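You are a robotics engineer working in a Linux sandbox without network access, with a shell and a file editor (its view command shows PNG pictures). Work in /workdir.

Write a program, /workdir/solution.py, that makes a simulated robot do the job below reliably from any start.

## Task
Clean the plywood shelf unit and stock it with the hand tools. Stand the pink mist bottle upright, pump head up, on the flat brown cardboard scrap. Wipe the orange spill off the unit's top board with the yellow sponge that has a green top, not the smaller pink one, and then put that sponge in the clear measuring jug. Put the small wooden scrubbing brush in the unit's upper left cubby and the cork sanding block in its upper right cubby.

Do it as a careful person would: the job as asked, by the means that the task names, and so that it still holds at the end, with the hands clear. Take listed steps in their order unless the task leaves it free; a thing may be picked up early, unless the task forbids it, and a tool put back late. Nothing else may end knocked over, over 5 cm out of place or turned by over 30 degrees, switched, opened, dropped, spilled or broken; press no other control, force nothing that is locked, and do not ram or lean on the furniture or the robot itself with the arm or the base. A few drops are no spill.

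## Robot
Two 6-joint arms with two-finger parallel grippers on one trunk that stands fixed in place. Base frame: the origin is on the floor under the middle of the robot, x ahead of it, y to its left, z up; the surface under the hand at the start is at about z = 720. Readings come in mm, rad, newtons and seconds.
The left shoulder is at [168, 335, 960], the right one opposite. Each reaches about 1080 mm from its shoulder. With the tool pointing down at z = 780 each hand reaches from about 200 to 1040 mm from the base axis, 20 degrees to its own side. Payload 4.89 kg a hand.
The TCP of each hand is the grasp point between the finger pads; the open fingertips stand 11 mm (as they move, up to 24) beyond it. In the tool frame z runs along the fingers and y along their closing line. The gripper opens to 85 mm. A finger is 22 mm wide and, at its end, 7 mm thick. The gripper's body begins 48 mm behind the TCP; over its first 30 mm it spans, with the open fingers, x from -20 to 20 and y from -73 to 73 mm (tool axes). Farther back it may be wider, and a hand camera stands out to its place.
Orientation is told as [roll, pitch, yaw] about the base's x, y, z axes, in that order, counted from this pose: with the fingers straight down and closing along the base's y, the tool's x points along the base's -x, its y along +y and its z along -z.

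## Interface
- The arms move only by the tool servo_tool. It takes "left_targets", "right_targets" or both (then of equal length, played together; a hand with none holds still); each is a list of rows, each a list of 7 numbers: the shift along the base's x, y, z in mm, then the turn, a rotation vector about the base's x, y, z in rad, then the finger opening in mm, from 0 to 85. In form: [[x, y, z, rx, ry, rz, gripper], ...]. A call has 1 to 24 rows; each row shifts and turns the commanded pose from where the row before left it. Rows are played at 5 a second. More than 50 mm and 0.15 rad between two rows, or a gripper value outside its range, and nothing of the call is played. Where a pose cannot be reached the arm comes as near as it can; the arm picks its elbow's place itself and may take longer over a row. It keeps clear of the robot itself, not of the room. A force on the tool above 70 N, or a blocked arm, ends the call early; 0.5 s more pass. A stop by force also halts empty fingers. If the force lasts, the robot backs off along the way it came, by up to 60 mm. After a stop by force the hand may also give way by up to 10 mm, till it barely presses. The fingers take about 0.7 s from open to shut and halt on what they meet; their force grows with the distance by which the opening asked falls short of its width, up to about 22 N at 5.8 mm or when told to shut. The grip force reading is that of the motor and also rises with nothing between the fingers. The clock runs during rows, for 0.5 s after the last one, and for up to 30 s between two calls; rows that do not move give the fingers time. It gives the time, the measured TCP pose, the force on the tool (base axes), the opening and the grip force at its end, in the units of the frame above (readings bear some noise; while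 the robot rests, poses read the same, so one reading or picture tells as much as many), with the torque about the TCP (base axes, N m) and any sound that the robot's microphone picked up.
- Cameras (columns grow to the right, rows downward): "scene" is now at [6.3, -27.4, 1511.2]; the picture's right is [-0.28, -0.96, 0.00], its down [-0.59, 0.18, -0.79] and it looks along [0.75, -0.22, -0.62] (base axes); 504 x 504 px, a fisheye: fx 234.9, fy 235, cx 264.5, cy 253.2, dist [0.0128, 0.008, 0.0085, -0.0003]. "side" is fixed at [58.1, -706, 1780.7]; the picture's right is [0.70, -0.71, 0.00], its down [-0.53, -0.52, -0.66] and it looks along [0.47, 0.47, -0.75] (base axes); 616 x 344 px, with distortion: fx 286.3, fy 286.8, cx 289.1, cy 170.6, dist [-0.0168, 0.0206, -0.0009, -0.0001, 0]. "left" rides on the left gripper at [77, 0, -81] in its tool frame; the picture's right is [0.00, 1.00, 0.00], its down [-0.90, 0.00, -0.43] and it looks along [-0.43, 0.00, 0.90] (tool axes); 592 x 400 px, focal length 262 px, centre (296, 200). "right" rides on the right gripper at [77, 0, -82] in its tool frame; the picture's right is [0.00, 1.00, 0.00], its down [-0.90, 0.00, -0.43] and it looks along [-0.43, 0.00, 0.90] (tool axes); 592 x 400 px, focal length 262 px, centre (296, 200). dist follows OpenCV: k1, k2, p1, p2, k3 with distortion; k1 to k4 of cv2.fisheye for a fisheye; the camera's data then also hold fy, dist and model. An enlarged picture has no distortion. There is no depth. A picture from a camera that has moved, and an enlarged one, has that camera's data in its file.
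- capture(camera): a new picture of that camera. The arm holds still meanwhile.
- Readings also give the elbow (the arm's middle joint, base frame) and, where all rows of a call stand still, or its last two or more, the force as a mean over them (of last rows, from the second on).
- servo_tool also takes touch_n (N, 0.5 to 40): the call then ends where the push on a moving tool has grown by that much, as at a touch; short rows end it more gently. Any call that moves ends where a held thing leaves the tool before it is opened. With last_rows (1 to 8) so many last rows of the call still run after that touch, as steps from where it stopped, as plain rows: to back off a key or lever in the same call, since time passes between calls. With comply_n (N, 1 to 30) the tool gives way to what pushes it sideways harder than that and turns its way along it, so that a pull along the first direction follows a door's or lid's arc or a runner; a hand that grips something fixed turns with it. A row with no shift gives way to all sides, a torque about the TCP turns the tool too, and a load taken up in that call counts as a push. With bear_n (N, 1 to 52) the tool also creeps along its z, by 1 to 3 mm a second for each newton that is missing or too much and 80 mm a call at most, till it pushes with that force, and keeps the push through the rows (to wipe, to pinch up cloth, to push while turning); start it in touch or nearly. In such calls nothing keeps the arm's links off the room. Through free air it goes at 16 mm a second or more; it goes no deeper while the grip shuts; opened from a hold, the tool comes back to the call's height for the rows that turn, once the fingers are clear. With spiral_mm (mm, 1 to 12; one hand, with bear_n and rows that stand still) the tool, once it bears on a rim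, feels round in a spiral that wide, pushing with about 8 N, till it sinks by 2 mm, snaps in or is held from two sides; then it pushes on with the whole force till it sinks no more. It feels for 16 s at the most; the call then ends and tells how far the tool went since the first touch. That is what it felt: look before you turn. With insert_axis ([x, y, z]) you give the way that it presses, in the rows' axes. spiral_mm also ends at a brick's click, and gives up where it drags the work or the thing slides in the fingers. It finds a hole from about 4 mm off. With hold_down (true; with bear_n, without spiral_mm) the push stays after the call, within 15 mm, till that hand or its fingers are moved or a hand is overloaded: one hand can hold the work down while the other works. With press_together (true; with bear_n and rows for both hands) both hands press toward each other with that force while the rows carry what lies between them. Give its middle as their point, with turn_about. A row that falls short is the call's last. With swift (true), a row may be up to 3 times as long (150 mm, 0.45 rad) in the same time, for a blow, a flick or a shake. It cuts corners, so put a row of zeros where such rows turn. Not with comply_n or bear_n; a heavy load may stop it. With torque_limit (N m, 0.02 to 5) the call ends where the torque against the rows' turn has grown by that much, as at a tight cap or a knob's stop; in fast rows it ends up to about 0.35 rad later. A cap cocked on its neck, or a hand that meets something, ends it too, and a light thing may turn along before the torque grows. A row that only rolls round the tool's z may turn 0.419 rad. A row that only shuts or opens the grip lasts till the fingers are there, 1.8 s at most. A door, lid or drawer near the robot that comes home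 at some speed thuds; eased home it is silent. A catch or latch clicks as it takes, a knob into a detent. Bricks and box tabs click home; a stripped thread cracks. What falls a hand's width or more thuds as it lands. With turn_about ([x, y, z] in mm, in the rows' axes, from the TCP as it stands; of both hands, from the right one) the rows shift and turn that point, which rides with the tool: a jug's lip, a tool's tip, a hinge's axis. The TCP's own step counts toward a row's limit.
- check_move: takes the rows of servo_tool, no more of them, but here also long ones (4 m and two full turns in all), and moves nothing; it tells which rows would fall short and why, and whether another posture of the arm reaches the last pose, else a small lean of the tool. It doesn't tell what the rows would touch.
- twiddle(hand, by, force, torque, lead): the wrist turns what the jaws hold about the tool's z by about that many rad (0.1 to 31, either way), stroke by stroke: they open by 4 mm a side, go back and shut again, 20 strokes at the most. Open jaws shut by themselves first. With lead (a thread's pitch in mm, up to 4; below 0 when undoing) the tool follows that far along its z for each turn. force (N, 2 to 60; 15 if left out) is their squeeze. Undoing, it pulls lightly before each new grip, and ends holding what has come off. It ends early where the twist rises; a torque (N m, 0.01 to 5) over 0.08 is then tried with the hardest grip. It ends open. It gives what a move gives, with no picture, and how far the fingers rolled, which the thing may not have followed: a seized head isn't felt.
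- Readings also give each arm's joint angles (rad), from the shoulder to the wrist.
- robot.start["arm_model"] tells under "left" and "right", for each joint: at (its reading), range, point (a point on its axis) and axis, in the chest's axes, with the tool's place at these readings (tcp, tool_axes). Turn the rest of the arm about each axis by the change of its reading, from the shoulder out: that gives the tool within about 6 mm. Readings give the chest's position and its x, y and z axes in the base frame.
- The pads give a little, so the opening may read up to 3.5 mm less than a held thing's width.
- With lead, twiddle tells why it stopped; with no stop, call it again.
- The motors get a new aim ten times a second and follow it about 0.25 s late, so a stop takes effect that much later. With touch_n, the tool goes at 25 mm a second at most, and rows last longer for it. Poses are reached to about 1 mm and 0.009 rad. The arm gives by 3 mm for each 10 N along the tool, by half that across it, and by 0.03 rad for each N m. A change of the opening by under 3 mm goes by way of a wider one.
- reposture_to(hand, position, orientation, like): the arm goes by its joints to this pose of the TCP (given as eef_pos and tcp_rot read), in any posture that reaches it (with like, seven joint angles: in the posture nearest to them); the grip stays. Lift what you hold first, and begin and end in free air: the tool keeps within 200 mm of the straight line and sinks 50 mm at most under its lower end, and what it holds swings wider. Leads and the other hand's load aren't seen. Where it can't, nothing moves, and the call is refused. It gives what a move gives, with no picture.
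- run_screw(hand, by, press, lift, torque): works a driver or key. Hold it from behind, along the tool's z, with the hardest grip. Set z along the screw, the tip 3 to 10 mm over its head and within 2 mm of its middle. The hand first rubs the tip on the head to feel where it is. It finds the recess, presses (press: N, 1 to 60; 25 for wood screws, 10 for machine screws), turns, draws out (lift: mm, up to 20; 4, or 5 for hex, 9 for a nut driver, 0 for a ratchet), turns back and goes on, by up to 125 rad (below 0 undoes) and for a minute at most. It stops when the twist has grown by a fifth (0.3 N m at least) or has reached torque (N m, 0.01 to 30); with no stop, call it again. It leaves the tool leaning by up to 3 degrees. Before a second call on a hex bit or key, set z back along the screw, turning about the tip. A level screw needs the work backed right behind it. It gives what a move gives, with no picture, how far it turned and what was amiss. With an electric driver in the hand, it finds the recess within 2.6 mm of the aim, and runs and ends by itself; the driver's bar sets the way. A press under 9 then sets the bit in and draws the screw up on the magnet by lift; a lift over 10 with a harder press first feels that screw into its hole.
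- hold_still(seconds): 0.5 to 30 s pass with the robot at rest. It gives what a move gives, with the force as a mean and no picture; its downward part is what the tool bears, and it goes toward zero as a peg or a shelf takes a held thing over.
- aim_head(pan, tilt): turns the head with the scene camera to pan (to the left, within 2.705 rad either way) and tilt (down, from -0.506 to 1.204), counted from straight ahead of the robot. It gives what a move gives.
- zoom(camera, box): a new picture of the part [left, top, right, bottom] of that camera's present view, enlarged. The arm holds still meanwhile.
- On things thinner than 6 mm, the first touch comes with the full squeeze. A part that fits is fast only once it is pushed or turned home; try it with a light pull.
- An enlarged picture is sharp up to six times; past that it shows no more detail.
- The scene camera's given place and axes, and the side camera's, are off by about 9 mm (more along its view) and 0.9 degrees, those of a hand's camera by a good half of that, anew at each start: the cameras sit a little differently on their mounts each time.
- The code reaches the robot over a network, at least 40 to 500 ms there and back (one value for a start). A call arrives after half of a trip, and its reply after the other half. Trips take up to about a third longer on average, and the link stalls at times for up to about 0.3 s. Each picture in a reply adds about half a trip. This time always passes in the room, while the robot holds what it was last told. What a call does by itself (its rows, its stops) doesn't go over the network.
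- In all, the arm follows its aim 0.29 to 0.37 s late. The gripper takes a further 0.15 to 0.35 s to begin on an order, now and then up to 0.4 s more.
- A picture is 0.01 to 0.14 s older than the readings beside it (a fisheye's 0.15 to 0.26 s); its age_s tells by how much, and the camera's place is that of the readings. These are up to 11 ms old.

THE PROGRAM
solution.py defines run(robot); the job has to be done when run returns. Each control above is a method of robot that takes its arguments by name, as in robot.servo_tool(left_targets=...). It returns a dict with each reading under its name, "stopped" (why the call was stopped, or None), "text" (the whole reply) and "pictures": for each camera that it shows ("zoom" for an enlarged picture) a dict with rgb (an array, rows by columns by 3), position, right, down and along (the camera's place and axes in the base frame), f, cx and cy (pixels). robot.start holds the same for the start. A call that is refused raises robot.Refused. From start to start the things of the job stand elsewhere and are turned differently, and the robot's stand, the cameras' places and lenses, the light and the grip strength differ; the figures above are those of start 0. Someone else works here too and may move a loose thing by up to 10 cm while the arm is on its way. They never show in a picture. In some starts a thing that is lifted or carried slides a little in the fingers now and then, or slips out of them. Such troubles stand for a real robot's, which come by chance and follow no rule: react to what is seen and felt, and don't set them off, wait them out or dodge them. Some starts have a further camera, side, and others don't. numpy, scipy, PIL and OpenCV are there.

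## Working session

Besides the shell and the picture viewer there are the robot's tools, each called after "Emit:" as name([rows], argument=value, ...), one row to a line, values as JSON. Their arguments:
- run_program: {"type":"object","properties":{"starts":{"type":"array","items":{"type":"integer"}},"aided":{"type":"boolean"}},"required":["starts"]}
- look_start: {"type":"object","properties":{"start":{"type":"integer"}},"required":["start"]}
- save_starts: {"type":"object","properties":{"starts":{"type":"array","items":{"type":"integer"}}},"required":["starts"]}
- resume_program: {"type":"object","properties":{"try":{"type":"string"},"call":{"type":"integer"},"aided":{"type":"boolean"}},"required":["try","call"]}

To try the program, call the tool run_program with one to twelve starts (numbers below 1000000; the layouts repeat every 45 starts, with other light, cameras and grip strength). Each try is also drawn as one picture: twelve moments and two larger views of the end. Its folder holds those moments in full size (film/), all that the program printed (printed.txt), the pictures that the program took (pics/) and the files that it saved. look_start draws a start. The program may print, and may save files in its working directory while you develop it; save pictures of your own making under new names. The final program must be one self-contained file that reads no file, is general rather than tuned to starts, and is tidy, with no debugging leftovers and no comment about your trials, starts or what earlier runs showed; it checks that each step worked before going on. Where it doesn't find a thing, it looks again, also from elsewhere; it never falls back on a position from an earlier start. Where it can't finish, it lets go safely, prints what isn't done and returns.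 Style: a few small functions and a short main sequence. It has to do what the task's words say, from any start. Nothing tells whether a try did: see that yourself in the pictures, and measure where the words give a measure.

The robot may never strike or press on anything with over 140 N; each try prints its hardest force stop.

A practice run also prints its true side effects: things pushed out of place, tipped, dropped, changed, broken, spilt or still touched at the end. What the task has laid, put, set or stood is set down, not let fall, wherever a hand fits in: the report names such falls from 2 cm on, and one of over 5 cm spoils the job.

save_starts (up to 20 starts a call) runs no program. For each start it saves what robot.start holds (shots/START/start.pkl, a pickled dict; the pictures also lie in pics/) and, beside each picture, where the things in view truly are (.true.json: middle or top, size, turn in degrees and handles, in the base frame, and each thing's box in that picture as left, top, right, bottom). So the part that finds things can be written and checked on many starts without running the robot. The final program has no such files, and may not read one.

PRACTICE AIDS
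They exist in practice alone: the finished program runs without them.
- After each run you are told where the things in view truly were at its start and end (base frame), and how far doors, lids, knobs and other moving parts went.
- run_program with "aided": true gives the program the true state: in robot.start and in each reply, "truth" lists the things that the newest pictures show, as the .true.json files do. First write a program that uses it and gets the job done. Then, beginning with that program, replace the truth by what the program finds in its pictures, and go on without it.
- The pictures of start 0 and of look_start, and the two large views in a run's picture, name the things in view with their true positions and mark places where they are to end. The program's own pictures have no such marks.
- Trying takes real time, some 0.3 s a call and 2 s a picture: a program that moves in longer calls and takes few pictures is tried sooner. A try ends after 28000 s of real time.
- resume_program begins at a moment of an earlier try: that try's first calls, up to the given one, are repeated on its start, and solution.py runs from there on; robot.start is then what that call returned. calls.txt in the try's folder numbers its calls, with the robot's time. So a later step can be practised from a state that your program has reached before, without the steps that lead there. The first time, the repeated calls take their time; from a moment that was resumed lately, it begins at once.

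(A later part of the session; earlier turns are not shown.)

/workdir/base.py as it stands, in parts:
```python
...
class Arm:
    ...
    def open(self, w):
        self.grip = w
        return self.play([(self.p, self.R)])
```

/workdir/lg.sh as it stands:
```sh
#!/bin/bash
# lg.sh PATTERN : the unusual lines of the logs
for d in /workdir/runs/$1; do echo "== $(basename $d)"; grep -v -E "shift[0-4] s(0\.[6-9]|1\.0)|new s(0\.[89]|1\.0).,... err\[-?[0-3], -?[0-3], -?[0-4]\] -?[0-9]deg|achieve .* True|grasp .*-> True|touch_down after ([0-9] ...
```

Emit:
run_program(starts=[99,100,101,102,103,104,105,106,107,108,109,110], aided=true)

```text
start 99: the program ran to its end; ended at 582 s after 243 calls; force stops 0; side effects: none; picture: runs/034_start99/film.png
truly, at the start (base frame, mm): mist bottle middle [969.0, 131.0, 966.0], turned -91.0 degrees; cardboard scrap middle [688.0, 177.0, 722.0], turned -179.0 degrees; sponge middle [439.0, -322.0, 736.0]; measuring jug middle [428.0, -520.0, 792.0], turned -120.0 degrees; small scrubbing brush middle [402.0, 90.0, 737.0], turned 1.0 degrees; upper left cubby top [1040.0, 87.0, 949.0], turned -90.0 degrees; sanding block middle [583.0, -5.0, 735.0], turned -134.0 degrees; upper right cubby top [1040.0, -116.0, 949.0], turned -90.0 degrees
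truly, at the end (base frame, mm): mist bottle middle [689.0, 175.0, 778.0], turned 69.0 degrees; cardboard scrap middle [688.0, 177.0, 722.0], turned -179.0 degrees; sponge middle [431.0, -507.0, 771.0]; measuring jug middle [428.0, -520.0, 792.0], turned -120.0 degrees; small scrubbing brush middle [963.0, 86.0, 966.0], turned 1.0 degrees; upper left cubby top [1040.0, 87.0, 949.0], turned -90.0 degrees; sanding block middle [972.0, -109.0, 964.0], turned -180.0 degrees; upper right cubby top [1040.0, -116.0, 949.0], turned -90.0 degrees
truly, parts that move: mist button slides from 0 (shut) to 5 (open) mm: -0 at the start, -0 to -0 on the way, -0 at the end; plywood drawer slides from 0 (shut) to 190 (open) mm: 0 at the start, 0 to 0 on the way, 0 at the end; spray cleaner trigger turns from 0 (shut) to 20 (open) degrees: -0 at the start, -0 to -0 on the way, -0 at the end
143 Trouble: the fingers didn't close on the brush as planned
243 The job is done.

start 100: the program ran to its end; ended at 613 s after 245 calls; force stops 0; side effects: none; picture: runs/034_start100/film.png
truly, at the start (base frame, mm): mist bottle middle [969.0, 131.0, 966.0], turned -91.0 degrees; cardboard scrap middle [751.0, 265.0, 722.0], turned 95.0 degrees; sponge middle [651.0, -131.0, 736.0]; measuring jug middle [482.0, -518.0, 792.0], turned 142.0 degrees; small scrubbing brush middle [452.0, 23.0, 737.0], turned -133.0 degrees; upper left cubby top [1040.0, 87.0, 949.0], turned -90.0 degrees; sanding block middle [463.0, -162.0, 735.0], turned -60.0 degrees; upper right cubby top [1040.0, -116.0, 949.0], turned -90.0 degrees
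truly, at the end (base frame, mm): mist bottle middle [753.0, 267.0, 778.0], turned 78.0 degrees; cardboard scrap middle [751.0, 265.0, 722.0], turned 95.0 degrees; sponge middle [492.0, -523.0, 771.0]; measuring jug middle [482.0, -518.0, 792.0], turned 142.0 degrees; small scrubbing brush middle [964.0, 88.0, 966.0], turned 0.0 degrees; upper left cubby top [1040.0, 87.0, 949.0], turned -90.0 degrees; sanding block middle [972.0, -118.0, 964.0], turned -180.0 degrees; upper right cubby top [1040.0, -116.0, 949.0], turned -90.0 degrees
truly, parts that move: mist button slides from 0 (shut) to 5 (open) mm: -0 at the start, -0 to -0 on the way, -0 at the end; plywood drawer slides from 0 (shut) to 190 (open) mm: 0 at the start, 0 to 0 on the way, 0 at the end; spray cleaner trigger turns from 0 (shut) to 20 (open) degrees: -0 at the start, -0 to -0 on the way, -0 at the end
245 The job is done.

start 101: the program ran to its end; ended at 533 s after 231 calls; force stops 0; side effects: none; picture: runs/034_start101/film.png
truly, at the start (base frame, mm): mist bottle middle [969.0, 331.0, 966.0], turned -91.0 degrees; cardboard scrap middle [535.0, 584.0, 722.0], turned -158.0 degrees; sponge middle [444.0, -216.0, 736.0]; measuring jug middle [432.0, -360.0, 792.0], turned 16.0 degrees; small scrubbing brush middle [378.0, 275.0, 737.0], turned -33.0 degrees; upper left cubby top [1040.0, 287.0, 949.0], turned -90.0 degrees; sanding block middle [480.0, 159.0, 735.0], turned 39.0 degrees; upper right cubby top [1040.0, 84.0, 949.0], turned -90.0 degrees
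truly, at the end (base frame, mm): mist bottle middle [536.0, 587.0, 778.0], turned 109.0 degrees; cardboard scrap middle [535.0, 584.0, 722.0], turned -158.0 degrees; sponge middle [420.0, -359.0, 771.0]; measuring jug middle [432.0, -360.0, 792.0], turned 16.0 degrees; small scrubbing brush middle [966.0, 289.0, 966.0], turned 0.0 degrees; upper left cubby top [1040.0, 287.0, 949.0], turned -90.0 degrees; sanding block middle [971.0, 86.0, 964.0], turned 0.0 degrees; upper right cubby top [1040.0, 84.0, 949.0], turned -90.0 degrees
truly, parts that move: mist button slides from 0 (shut) to 5 (open) mm: -0 at the start, -0 to -0 on the way, -0 at the end; plywood drawer slides from 0 (shut) to 190 (open) mm: 0 at the start, 0 to 0 on the way, 0 at the end; spray cleaner trigger turns from 0 (shut) to 20 (open) degrees: -0 at the start, -0 to -0 on the way, -0 at the end
231 The job is done.

start 102: the program ran to its end; ended at 625 s after 226 calls; force stops 0; side effects: none; picture: runs/034_start102/film.png
truly, at the start (base frame, mm): mist bottle middle [919.0, 181.0, 966.0], turned -91.0 degrees; cardboard scrap middle [524.0, 238.0, 722.0], turned -72.0 degrees; sponge middle [433.0, -268.0, 736.0]; measuring jug middle [398.0, -503.0, 792.0], turned 53.0 degrees; small scrubbing brush middle [577.0, 122.0, 737.0], turned 128.0 degrees; upper left cubby top [990.0, 137.0, 949.0], turned -90.0 degrees; sanding block middle [417.0, -36.0, 735.0], turned 17.0 degrees; upper right cubby top [990.0, -66.0, 949.0], turned -90.0 degrees
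truly, at the end (base frame, mm): mist bottle middle [525.0, 237.0, 778.0], turned 68.0 degrees; cardboard scrap middle [524.0, 238.0, 722.0], turned -72.0 degrees; sponge middle [397.0, -504.0, 773.0]; measuring jug middle [398.0, -503.0, 792.0], turned 54.0 degrees; small scrubbing brush middle [914.0, 137.0, 966.0], turned 0.0 degrees; upper left cubby top [990.0, 137.0, 949.0], turned -90.0 degrees; sanding block middle [923.0, -65.0, 964.0], turned -180.0 degrees; upper right cubby top [990.0, -66.0, 949.0], turned -90.0 degrees
truly, parts that move: mist button slides from 0 (shut) to 5 (open) mm: -0 at the start, -0 to -0 on the way, -0 at the end; plywood drawer slides from 0 (shut) to 190 (open) mm: 0 at the start, 0 to 0 on the way, 0 at the end; spray cleaner trigger turns from 0 (shut) to 20 (open) degrees: -0 at the start, -0 to -0 on the way, -0 at the end
226 The job is done.

start 103: the program ran to its end; ended at 491 s after 218 calls; force stops 0; side effects: none; picture: runs/034_start103/film.png
truly, at the start (base frame, mm): mist bottle middle [804.0, 708.0, 966.0], turned -46.0 degrees; cardboard scrap middle [580.0, 536.0, 722.0], turned -91.0 degrees; sponge middle [730.0, 164.0, 736.0]; measuring jug middle [882.0, 233.0, 792.0], turned -44.0 degrees; small scrubbing brush middle [468.0, 405.0, 737.0], turned 160.0 degrees; upper left cubby top [886.0, 727.0, 949.0], turned -45.0 degrees; sanding block middle [550.0, 273.0, 735.0], turned -66.0 degrees; upper right cubby top [1029.0, 583.0, 949.0], turned -45.0 degrees
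truly, at the end (base frame, mm): mist bottle middle [581.0, 538.0, 778.0], turned 103.0 degrees; cardboard scrap middle [580.0, 536.0, 722.0], turned -91.0 degrees; sponge middle [864.0, 247.0, 771.0]; measuring jug middle [882.0, 233.0, 792.0], turned -44.0 degrees; small scrubbing brush middle [832.0, 673.0, 966.0], turned -135.0 degrees; upper left cubby top [886.0, 727.0, 949.0], turned -45.0 degrees; sanding block middle [983.0, 537.0, 964.0], turned -135.0 degrees; upper right cubby top [1029.0, 583.0, 949.0], turned -45.0 degrees
truly, parts that move: mist button slides from 0 (shut) to 5 (open) mm: -0 at the start, -0 to -0 on the way, -0 at the end; plywood drawer slides from 0 (shut) to 190 (open) mm: 0 at the start, 0 to 0 on the way, 0 at the end
218 The job is done.

start 104: the program ran to its end; ended at 464 s after 202 calls; force stops 0; side effects: none; picture: runs/034_start104/film.png
truly, at the start (base frame, mm): mist bottle middle [919.0, 181.0, 966.0], turned -91.0 degrees; cardboard scrap middle [559.0, 310.0, 722.0], turned -32.0 degrees; sponge middle [486.0, -155.0, 736.0]; measuring jug middle [385.0, -356.0, 792.0], turned -32.0 degrees; small scrubbing brush middle [525.0, 142.0, 737.0], turned -144.0 degrees; upper left cubby top [990.0, 137.0, 949.0], turned -90.0 degrees; sanding block middle [526.0, 1.0, 735.0], turned 145.0 degrees; upper right cubby top [990.0, -66.0, 949.0], turned -90.0 degrees
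truly, at the end (base frame, mm): mist bottle middle [560.0, 309.0, 778.0], turned 78.0 degrees; cardboard scrap middle [559.0, 310.0, 722.0], turned -32.0 degrees; sponge middle [375.0, -346.0, 771.0]; measuring jug middle [385.0, -356.0, 792.0], turned -32.0 degrees; small scrubbing brush middle [909.0, 140.0, 966.0], turned -180.0 degrees; upper left cubby top [990.0, 137.0, 949.0], turned -90.0 degrees; sanding block middle [924.0, -65.0, 964.0], turned -180.0 degrees; upper right cubby top [990.0, -66.0, 949.0], turned -90.0 degrees
truly, parts that move: mist button slides from 0 (shut) to 5 (open) mm: -0 at the start, -0 to -0 on the way, -0 at the end; plywood drawer slides from 0 (shut) to 190 (open) mm: 0 at the start, 0 to 0 on the way, 0 at the end
202 The job is done.

start 105: the program ran to its end; ended at 638 s after 256 calls; force stops 0; side effects: none; picture: runs/034_start105/film.png
truly, at the start (base frame, mm): mist bottle middle [663.0, 778.0, 966.0], turned -46.0 degrees; cardboard scrap middle [353.0, 504.0, 722.0], turned 21.0 degrees; sponge middle [525.0, 220.0, 736.0]; measuring jug middle [683.0, -10.0, 792.0], turned -119.0 degrees; small scrubbing brush middle [480.0, 397.0, 737.0], turned -13.0 degrees; upper left cubby top [744.0, 797.0, 949.0], turned -45.0 degrees; sanding block middle [602.0, 336.0, 735.0], turned 108.0 degrees; upper right cubby top [888.0, 654.0, 949.0], turned -45.0 degrees
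truly, at the end (base frame, mm): mist bottle middle [354.0, 505.0, 778.0], turned -165.0 degrees; cardboard scrap middle [353.0, 504.0, 722.0], turned 21.0 degrees; sponge middle [682.0, 8.0, 771.0]; measuring jug middle [683.0, -10.0, 792.0], turned -119.0 degrees; small scrubbing brush middle [690.0, 741.0, 966.0], turned 45.0 degrees; upper left cubby top [744.0, 797.0, 949.0], turned -45.0 degrees; sanding block middle [839.0, 605.0, 964.0], turned 45.0 degrees; upper right cubby top [888.0, 654.0, 949.0], turned -45.0 degrees
truly, parts that move: mist button slides from 0 (shut) to 5 (open) mm: -0 at the start, -0 to -0 on the way, -0 at the end; plywood drawer slides from 0 (shut) to 190 (open) mm: 0 at the start, 0 to 0 on the way, 0 at the end; spray cleaner trigger turns from 0 (shut) to 20 (open) degrees: -0 at the start, -0 to -0 on the way, -0 at the end
256 The job is done.

start 106: the program ran to its end; ended at 478 s after 203 calls; force stops 0; side effects: none; picture: runs/034_start106/film.png
truly, at the start (base frame, mm): mist bottle middle [628.0, 814.0, 966.0], turned -46.0 degrees; cardboard scrap middle [111.0, 694.0, 722.0], turned -126.0 degrees; sponge middle [689.0, 372.0, 736.0]; measuring jug middle [685.0, -23.0, 792.0], turned -84.0 degrees; small scrubbing brush middle [371.0, 421.0, 737.0], turned 84.0 degrees; upper left cubby top [709.0, 833.0, 949.0], turned -45.0 degrees; sanding block middle [502.0, 371.0, 735.0], turned -145.0 degrees; upper right cubby top [853.0, 689.0, 949.0], turned -45.0 degrees
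truly, at the end (base frame, mm): mist bottle middle [106.0, 694.0, 778.0], turned -101.0 degrees; cardboard scrap middle [111.0, 694.0, 722.0], turned -126.0 degrees; sponge middle [679.0, -8.0, 771.0]; measuring jug middle [685.0, -23.0, 792.0], turned -84.0 degrees; small scrubbing brush middle [656.0, 779.0, 966.0], turned 46.0 degrees; upper left cubby top [709.0, 833.0, 949.0], turned -45.0 degrees; sanding block middle [803.0, 637.0, 964.0], turned -135.0 degrees; upper right cubby top [853.0, 689.0, 949.0], turned -45.0 degrees
truly, parts that move: mist button slides from 0 (shut) to 5 (open) mm: -0 at the start, -0 to -0 on the way, -0 at the end; plywood drawer slides from 0 (shut) to 190 (open) mm: 0 at the start, 0 to 0 on the way, 0 at the end; spray cleaner trigger turns from 0 (shut) to 20 (open) degrees: -0 at the start, -0 to -0 on the way, -0 at the end
203 The job is done.

start 107: the program ran to its end; ended at 688 s after 267 calls; force stops 0; side effects: none; picture: runs/034_start107/film.png
truly, at the start (base frame, mm): mist bottle middle [969.0, 131.0, 966.0], turned -91.0 degrees; cardboard scrap middle [634.0, 80.0, 722.0], turned 46.0 degrees; sponge middle [637.0, -31.0, 736.0]; measuring jug middle [439.0, -247.0, 792.0], turned -54.0 degrees; small scrubbing brush middle [495.0, 128.0, 737.0], turned -125.0 degrees; upper left cubby top [1040.0, 87.0, 949.0], turned -90.0 degrees; sanding block middle [483.0, -76.0, 735.0], turned 170.0 degrees; upper right cubby top [1040.0, -116.0, 949.0], turned -90.0 degrees
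truly, at the end (base frame, mm): mist bottle middle [635.0, 81.0, 778.0], turned 60.0 degrees; cardboard scrap middle [634.0, 80.0, 722.0], turned 46.0 degrees; sponge middle [428.0, -237.0, 771.0]; measuring jug middle [439.0, -247.0, 792.0], turned -54.0 degrees; small scrubbing brush middle [964.0, 90.0, 966.0], turned -180.0 degrees; upper left cubby top [1040.0, 87.0, 949.0], turned -90.0 degrees; sanding block middle [971.0, -106.0, 964.0], turned 0.0 degrees; upper right cubby top [1040.0, -116.0, 949.0], turned -90.0 degrees
truly, parts that move: mist button slides from 0 (shut) to 5 (open) mm: -0 at the start, -0 to -0 on the way, -0 at the end; plywood drawer slides from 0 (shut) to 190 (open) mm: 0 at the start, 0 to 0 on the way, 0 at the end
189 Trouble: the block was stopped short of its place
267 The job is done.

start 108: the program ran to its end; ended at 635 s after 245 calls; force stops 0; side effects: none; picture: runs/034_start108/film.png
truly, at the start (base frame, mm): mist bottle middle [969.0, 131.0, 966.0], turned -91.0 degrees; cardboard scrap middle [669.0, 281.0, 722.0], turned -7.0 degrees; sponge middle [476.0, -15.0, 736.0]; measuring jug middle [458.0, -544.0, 792.0], turned -72.0 degrees; small scrubbing brush middle [614.0, 64.0, 737.0], turned -111.0 degrees; upper left cubby top [1040.0, 87.0, 949.0], turned -90.0 degrees; sanding block middle [628.0, -131.0, 735.0], turned 115.0 degrees; upper right cubby top [1040.0, -116.0, 949.0], turned -90.0 degrees
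truly, at the end (base frame, mm): mist bottle middle [673.0, 281.0, 778.0], turned 77.0 degrees; cardboard scrap middle [669.0, 281.0, 722.0], turned -7.0 degrees; sponge middle [450.0, -529.0, 771.0]; measuring jug middle [458.0, -544.0, 792.0], turned -72.0 degrees; small scrubbing brush middle [965.0, 87.0, 966.0], turned 1.0 degrees; upper left cubby top [1040.0, 87.0, 949.0], turned -90.0 degrees; sanding block middle [968.0, -114.0, 964.0], turned 0.0 degrees; upper right cubby top [1040.0, -116.0, 949.0], turned -90.0 degrees
truly, parts that move: mist button slides from 0 (shut) to 5 (open) mm: -0 at the start, -0 to -0 on the way, -0 at the end; plywood drawer slides from 0 (shut) to 190 (open) mm: 0 at the start, 0 to 0 on the way, 0 at the end; spray cleaner trigger turns from 0 (shut) to 20 (open) degrees: -0 at the start, -0 to -0 on the way, -0 at the end
245 The job is done.

start 109: the program ran to its end; ended at 573 s after 224 calls; force stops 0; side effects: none; picture: runs/034_start109/film.png
truly, at the start (base frame, mm): mist bottle middle [919.0, 181.0, 966.0], turned -91.0 degrees; cardboard scrap middle [628.0, 205.0, 722.0], turned 132.0 degrees; sponge middle [447.0, -126.0, 736.0]; measuring jug middle [490.0, -387.0, 792.0], turned -174.0 degrees; small scrubbing brush middle [437.0, 148.0, 737.0], turned 73.0 degrees; upper left cubby top [990.0, 137.0, 949.0], turned -90.0 degrees; sanding block middle [522.0, 16.0, 735.0], turned 52.0 degrees; upper right cubby top [990.0, -66.0, 949.0], turned -90.0 degrees
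truly, at the end (base frame, mm): mist bottle middle [628.0, 204.0, 778.0], turned 69.0 degrees; cardboard scrap middle [628.0, 205.0, 722.0], turned 132.0 degrees; sponge middle [501.0, -380.0, 771.0]; measuring jug middle [490.0, -387.0, 792.0], turned -174.0 degrees; small scrubbing brush middle [915.0, 136.0, 966.0], turned 0.0 degrees; upper left cubby top [990.0, 137.0, 949.0], turned -90.0 degrees; sanding block middle [920.0, -64.0, 964.0], turned 1.0 degrees; upper right cubby top [990.0, -66.0, 949.0], turned -90.0 degrees
truly, parts that move: mist button slides from 0 (shut) to 5 (open) mm: -0 at the start, -0 to -0 on the way, -0 at the end; plywood drawer slides from 0 (shut) to 190 (open) mm: 0 at the start, 0 to 0 on the way, 0 at the end; spray cleaner trigger turns from 0 (shut) to 20 (open) degrees: -0 at the start, -0 to -0 on the way, -0 at the end
224 The job is done.

start 110: the program ran to its end; ended at 526 s after 212 calls; force stops 0; side effects: none; picture: runs/034_start110/film.png
truly, at the start (base frame, mm): mist bottle middle [663.0, 707.0, 966.0], turned -46.0 degrees; cardboard scrap middle [298.0, 588.0, 722.0], turned -127.0 degrees; sponge middle [713.0, 227.0, 736.0]; measuring jug middle [576.0, 58.0, 792.0], turned 11.0 degrees; small scrubbing brush middle [336.0, 335.0, 737.0], turned 148.0 degrees; upper left cubby top [744.0, 727.0, 949.0], turned -45.0 degrees; sanding block middle [556.0, 289.0, 735.0], turned -48.0 degrees; upper right cubby top [888.0, 583.0, 949.0], turned -45.0 degrees; mist button middle [604.0, 651.0, 966.0], slid to -0.0 (shut 0.0, open 5.0)
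truly, at the end (base frame, mm): mist bottle middle [298.0, 591.0, 778.0], turned -145.0 degrees; cardboard scrap middle [298.0, 588.0, 722.0], turned -127.0 degrees; sponge middle [558.0, 60.0, 771.0]; measuring jug middle [576.0, 58.0, 792.0], turned 11.0 degrees; small scrubbing brush middle [690.0, 673.0, 966.0], turned 45.0 degrees; upper left cubby top [744.0, 727.0, 949.0], turned -45.0 degrees; sanding block middle [840.0, 536.0, 964.0], turned -135.0 degrees; upper right cubby top [888.0, 583.0, 949.0], turned -45.0 degrees
truly, parts that move: mist button slides from 0 (shut) to 5 (open) mm: -0 at the start, -0 to -0 on the way, -0 at the end; plywood drawer slides from 0 (shut) to 190 (open) mm: 0 at the start, 0 to 0 on the way, 0 at the end
212 The job is done.
```

```bash
cd /workdir; ./lg.sh '034_*' 120 14 | grep -v -E "TRUTH sponge|stopped in row|heard"; for d in runs/034_*; do echo -n "$(basename $d | cut -c10-):$(grep -c -E 'PRINT.*(left the tool|left the fingers)' $d/log.txt) "; done; echo; grep -h spill_in runs/034_*/log.txt | awk '{print $5}' | tr '\n' ' '
```

```text
== 034_start100
 35  63s locate #5 jug new s0.90,1.0 err[1, 2, 0] 178deg tilt0
 92 199s locate #17 sponge shift5 s1.00,1.0 err[0, -1, 0] 1deg tilt
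135 331s    INHAND sponge [8, 0, -14] tilt+0 z1016
148 367s locate #27 sponge shift5 s1.00,1.0 err[0, 1, 0] 0deg tilt
== 034_start101
134 310s locate #26 jug shift1 s0.54,0.1 err[3, 2, 0] -2deg tilt0
146 342s locate #28 sponge shift76 s0.76,1.0 err[2, 3, -4] 0deg tilt
217 510s locate #44 sponge shift77 s0.76,1.0 err[2, 2, -4] 0deg tilt
== 034_start102
 35  72s locate #5 jug new s0.89,1.0 err[-1, 0, 0] -14deg tilt0
== 034_start103
 31  52s locate #4 jug new s0.79,1.0 err[-4, 3, 0] 81deg tilt0
132 298s    INHAND brush [25, 1, -80] tilt-0 z737
== 034_start104
 41  71s locate #6 bottle new s0.79,1.0 err[-1, 0, 0] 1deg tilt90
126 290s locate #24 sponge shift52 s0.81,1.0 err[2, 2, -4] 0deg tilt
184 427s locate #36 sponge shift53 s0.81,1.0 err[2, 2, -4] 0deg tilt
== 034_start105
 34  65s locate #5 jug new s0.88,1.0 err[-1, 0, 0] 10deg tilt0
 92 214s    INHAND sponge [-2, 0, -11] tilt+0 z913
 98 234s    INHAND sponge [-2, 0, -8] tilt+0 z738
167 425s    INHAND brush [-84, 55, -130] tilt+90 z738
188 477s    INHAND brush [35, 1, 1] tilt-1 z763
206 518s    INHAND brush [-4, 0, -13] tilt+9 z992
== 034_start106
 31  59s locate #4 sponge new s0.77,1.0 err[-2, -1, 0] 0deg tilt
 90 201s    INHAND sponge [6, 1, -13] tilt+0 z888
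101 240s    INHAND sponge [6, 0, -13] tilt+0 z1202
130 308s    INHAND brush [38, 1, -104] tilt-0 z737
173 418s    INHAND block [-2, 0, -7] tilt+6 z969
== 034_start107
104 249s    INHAND sponge [-1, 0, -8] tilt+0 z738
189 498s    INHAND block [-25, -7, -265] tilt-0 z735
189 498s PRINT Trouble: the block was stopped short of its place
206 534s    INHAND block [-2, 0, -7] tilt+1 z920
== 034_start108
140 362s    INHAND brush [-1, 0, -19] tilt+0 z910
159 414s    INHAND brush [30, -1, -164] tilt-0 z737
== 034_start109
== 034_start110
126 313s    TRUTH brush [336.0, 335.0, 737.0] -> [384.0, 291.0, 737.0] 0
127 313s    TRUTH brush [384.0, 291.0, 737.0] -> [407.0, 269.0, 737.0] 0
127 313s locate #26 brush  s0.03,0.2 none
129 316s locate #27 brush  s0.03,0.1 none
129 316s grasp brush left lean50 -> False 54mm 0N
== 034_start99
 35  61s locate #5 jug new s0.87,1.0 err[0, -1, 0] 14deg tilt0
128 307s green_in_jug #24 False
140 336s    TRUTH brush [402.0, 90.0, 737.0] -> [429.0, 0.0, 737.0] 0
143 341s PRINT Trouble: the fingers didn't close on the brush as planned
198 482s    TRUTH block [583.0, -5.0, 735.0] -> [586.0, -7.0, 735.0] 0
223 540s green_in_jug #45 False
100:0 101:0 102:0 103:1 104:0 105:1 106:1 107:0 108:1 109:0 110:0 99:0 
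(225, clean (232, clean (229, clean (232, clean (228, clean (228, clean (240, clean (220, clean (220, clean (231, clean (234, clean (220, clean 
```

View /workdir/runs/034_start107/film.png

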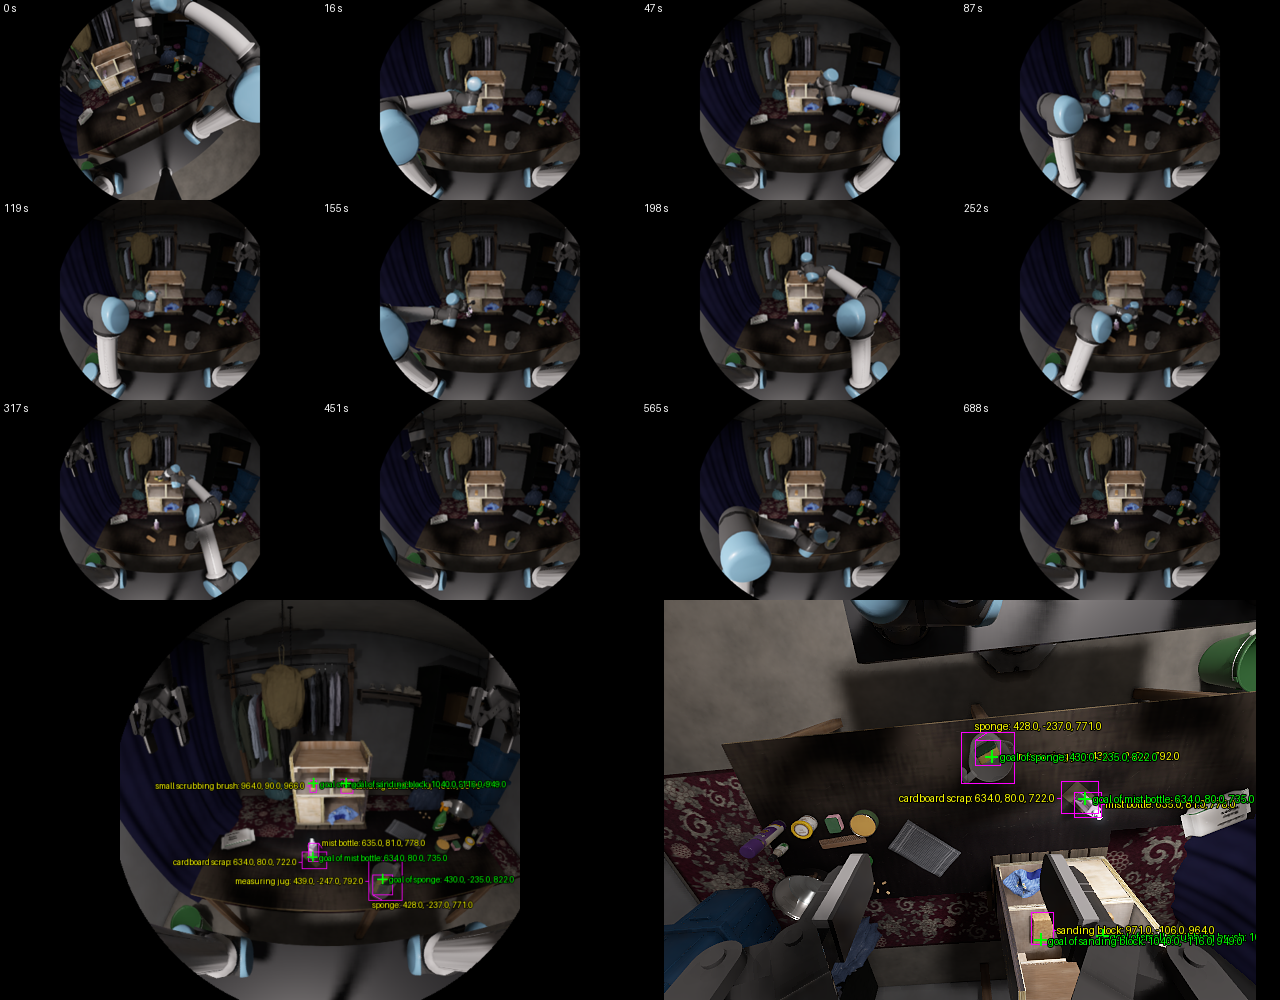

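```bash
cd /workdir; awk 'length>120{print FILENAME":"FNR": "length}' parts/*.py | tr '\n' ' '; echo; awk 'length>120' parts/*.py; python -m pyflakes main.py 2>&1 | head; python - <<'EOF'
import ast,re
s=open('/workdir/main.py').read(); t=ast.parse(s)
names=[n.name for n in ast.walk(t) if isinstance(n,(ast.FunctionDef,ast.ClassDef))]+[x.id for n in t.body if isinstance(n,ast.Assign) for tt in n.targets for x in ast.walk(tt) if isinstance(x,ast.Name)]+[a.name for n in t.body if isinstance(n,(ast.Import,ast.ImportFrom)) for a in n.names]
print([n for n in names if len(re.findall(r'\b'+re.escape(n)+r'\b',s))<2])
print(sorted([(n.end_lineno-n.lineno+1,n.name) for n in ast.walk(t) if isinstance(n,ast.FunctionDef)])[-10:])
EOF
```

```text
parts/35_finding.py:42: 122 parts/35_finding.py:64: 124 parts/35_finding.py:87: 125 parts/40_arm.py:39: 127 parts/40_arm.py:110: 121 parts/40_arm.py:137: 123 parts/50_cell.py:36: 124 parts/50_cell.py:128: 123 parts/50_cell.py:183: 125 parts/60_seeing.py:13: 121 parts/60_seeing.py:70: 121 parts/60_seeing.py:99: 127 parts/60_seeing.py:147: 122 parts/70_plans.py:48: 121 parts/70_plans.py:136: 132 parts/80_moves.py:22: 124 parts/80_moves.py:97: 123 parts/90_job.py:21: 121 parts/90_job.py:26: 121 parts/90_job.py:115: 128 
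        steps = np.nan_to_num(steps_across(image, pixels[:, None] + shifts[:, None] * normals[:, None], normals[:, None]))
    inside = sample(view.tones, pixels.mean(0) + np.multiply.outer([0.3, 0.55, 0.8], pixels[seen] - pixels.mean(0)), np.nan)
        return wood[back].sum() / np.maximum(wood, back).sum() + 0.8 * max(shown - 0.25, 0) + 0.12 * lies_flat("brush", pose)
    return grid(*[np.linspace(radius - size / 2, size / 2 - radius, int(size / radius) - 1) for size in SIZES[name]], [radius])
            (self.base + 138 * inward, bend + 138 * inward, 5, 62), (bend, end, 7, 48), (end, end + 134 * inward, 3, 48),
        return {self.name + "_targets": [[*map(float, [*(b.at - a.at), *turn_vector(b.axes @ a.axes.T)]), float(self.grip)]
        unit = [(self.unit.then(Pose(np.add(low, high) / 2, FLAT)), np.subtract(high, low) / 2) for low, high in UNIT_BOXES]
        for distance, gaze, *turned in ranked(distances, GAZES_PAST if arm.held else [GAZE], headings, leans, camera_over):
        for pose in cell.vantages(arm, target, (400, 340, 480, 580, 700), either_way(facing, 0.22, 3), leans, [camera_over]):
    """Places where a thing can rest and the view shows it well: on the table, and where the job takes it in the unit."""
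    return np.linalg.norm(now.at - before.at) if name == "jug" else min(apart(before, face) for face in faces(name, now))
        pose = next(cell.vantages(arm, at, distances, either_way(cell.unit.heading + side, 0.35, 4), leans, camera_over), None)
    tones = sample(view.tones, view.project(jug.place(grid(*[np.arange(-32, 33, 4)] * 2, np.arange(-64, 21, 6)))), np.nan)
    """Of the holds (arm, grip), one with room to take the thing at this pose: the arm, the grip and the thing's face."""
        for arm, *turned in ranked(cell.arms_for(pose.at), either_way(bearing(-shift), 0.52, 6), (0.3, 0, 0.6, 0.9), (True, False)):
    """The thing's face as the hand's camera now sees it; None unless it's close to the given one, with room to grasp it."""
    cell.things[name] = Pose(np.array([*pose.at[:2], level_under(name, pose) + height_of(name, pose.axes) / 2]), pose.axes)
        slide(cell, "bottle", product(cell.arms_for(pose.at), grips), pose.moved(cell.unit.axes @ [-8, 0.85 * aside, 0]))
    home, grips = cell.before_fall.pop("cardboard", None), grips_on("cardboard", [0, 25], [0], [False, True], clear=-2.5)
        return lies_flat(name, pose) and np.all((corners > (-3, right - 8, SHELF - 8)) & (corners < (DEPTH, left + 8, CEILING)))
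python3.13: No module named pyflakes
['numpy', 'minimize']
[(18, 'ways_aside'), (19, 'carry'), (19, 'fetch'), (19, 'frames'), (20, 'sought'), (21, 'match_unit'), (21, 'solve'), (22, 'edge_marks'), (23, 'fit_outline'), (24, 'routes')]
```

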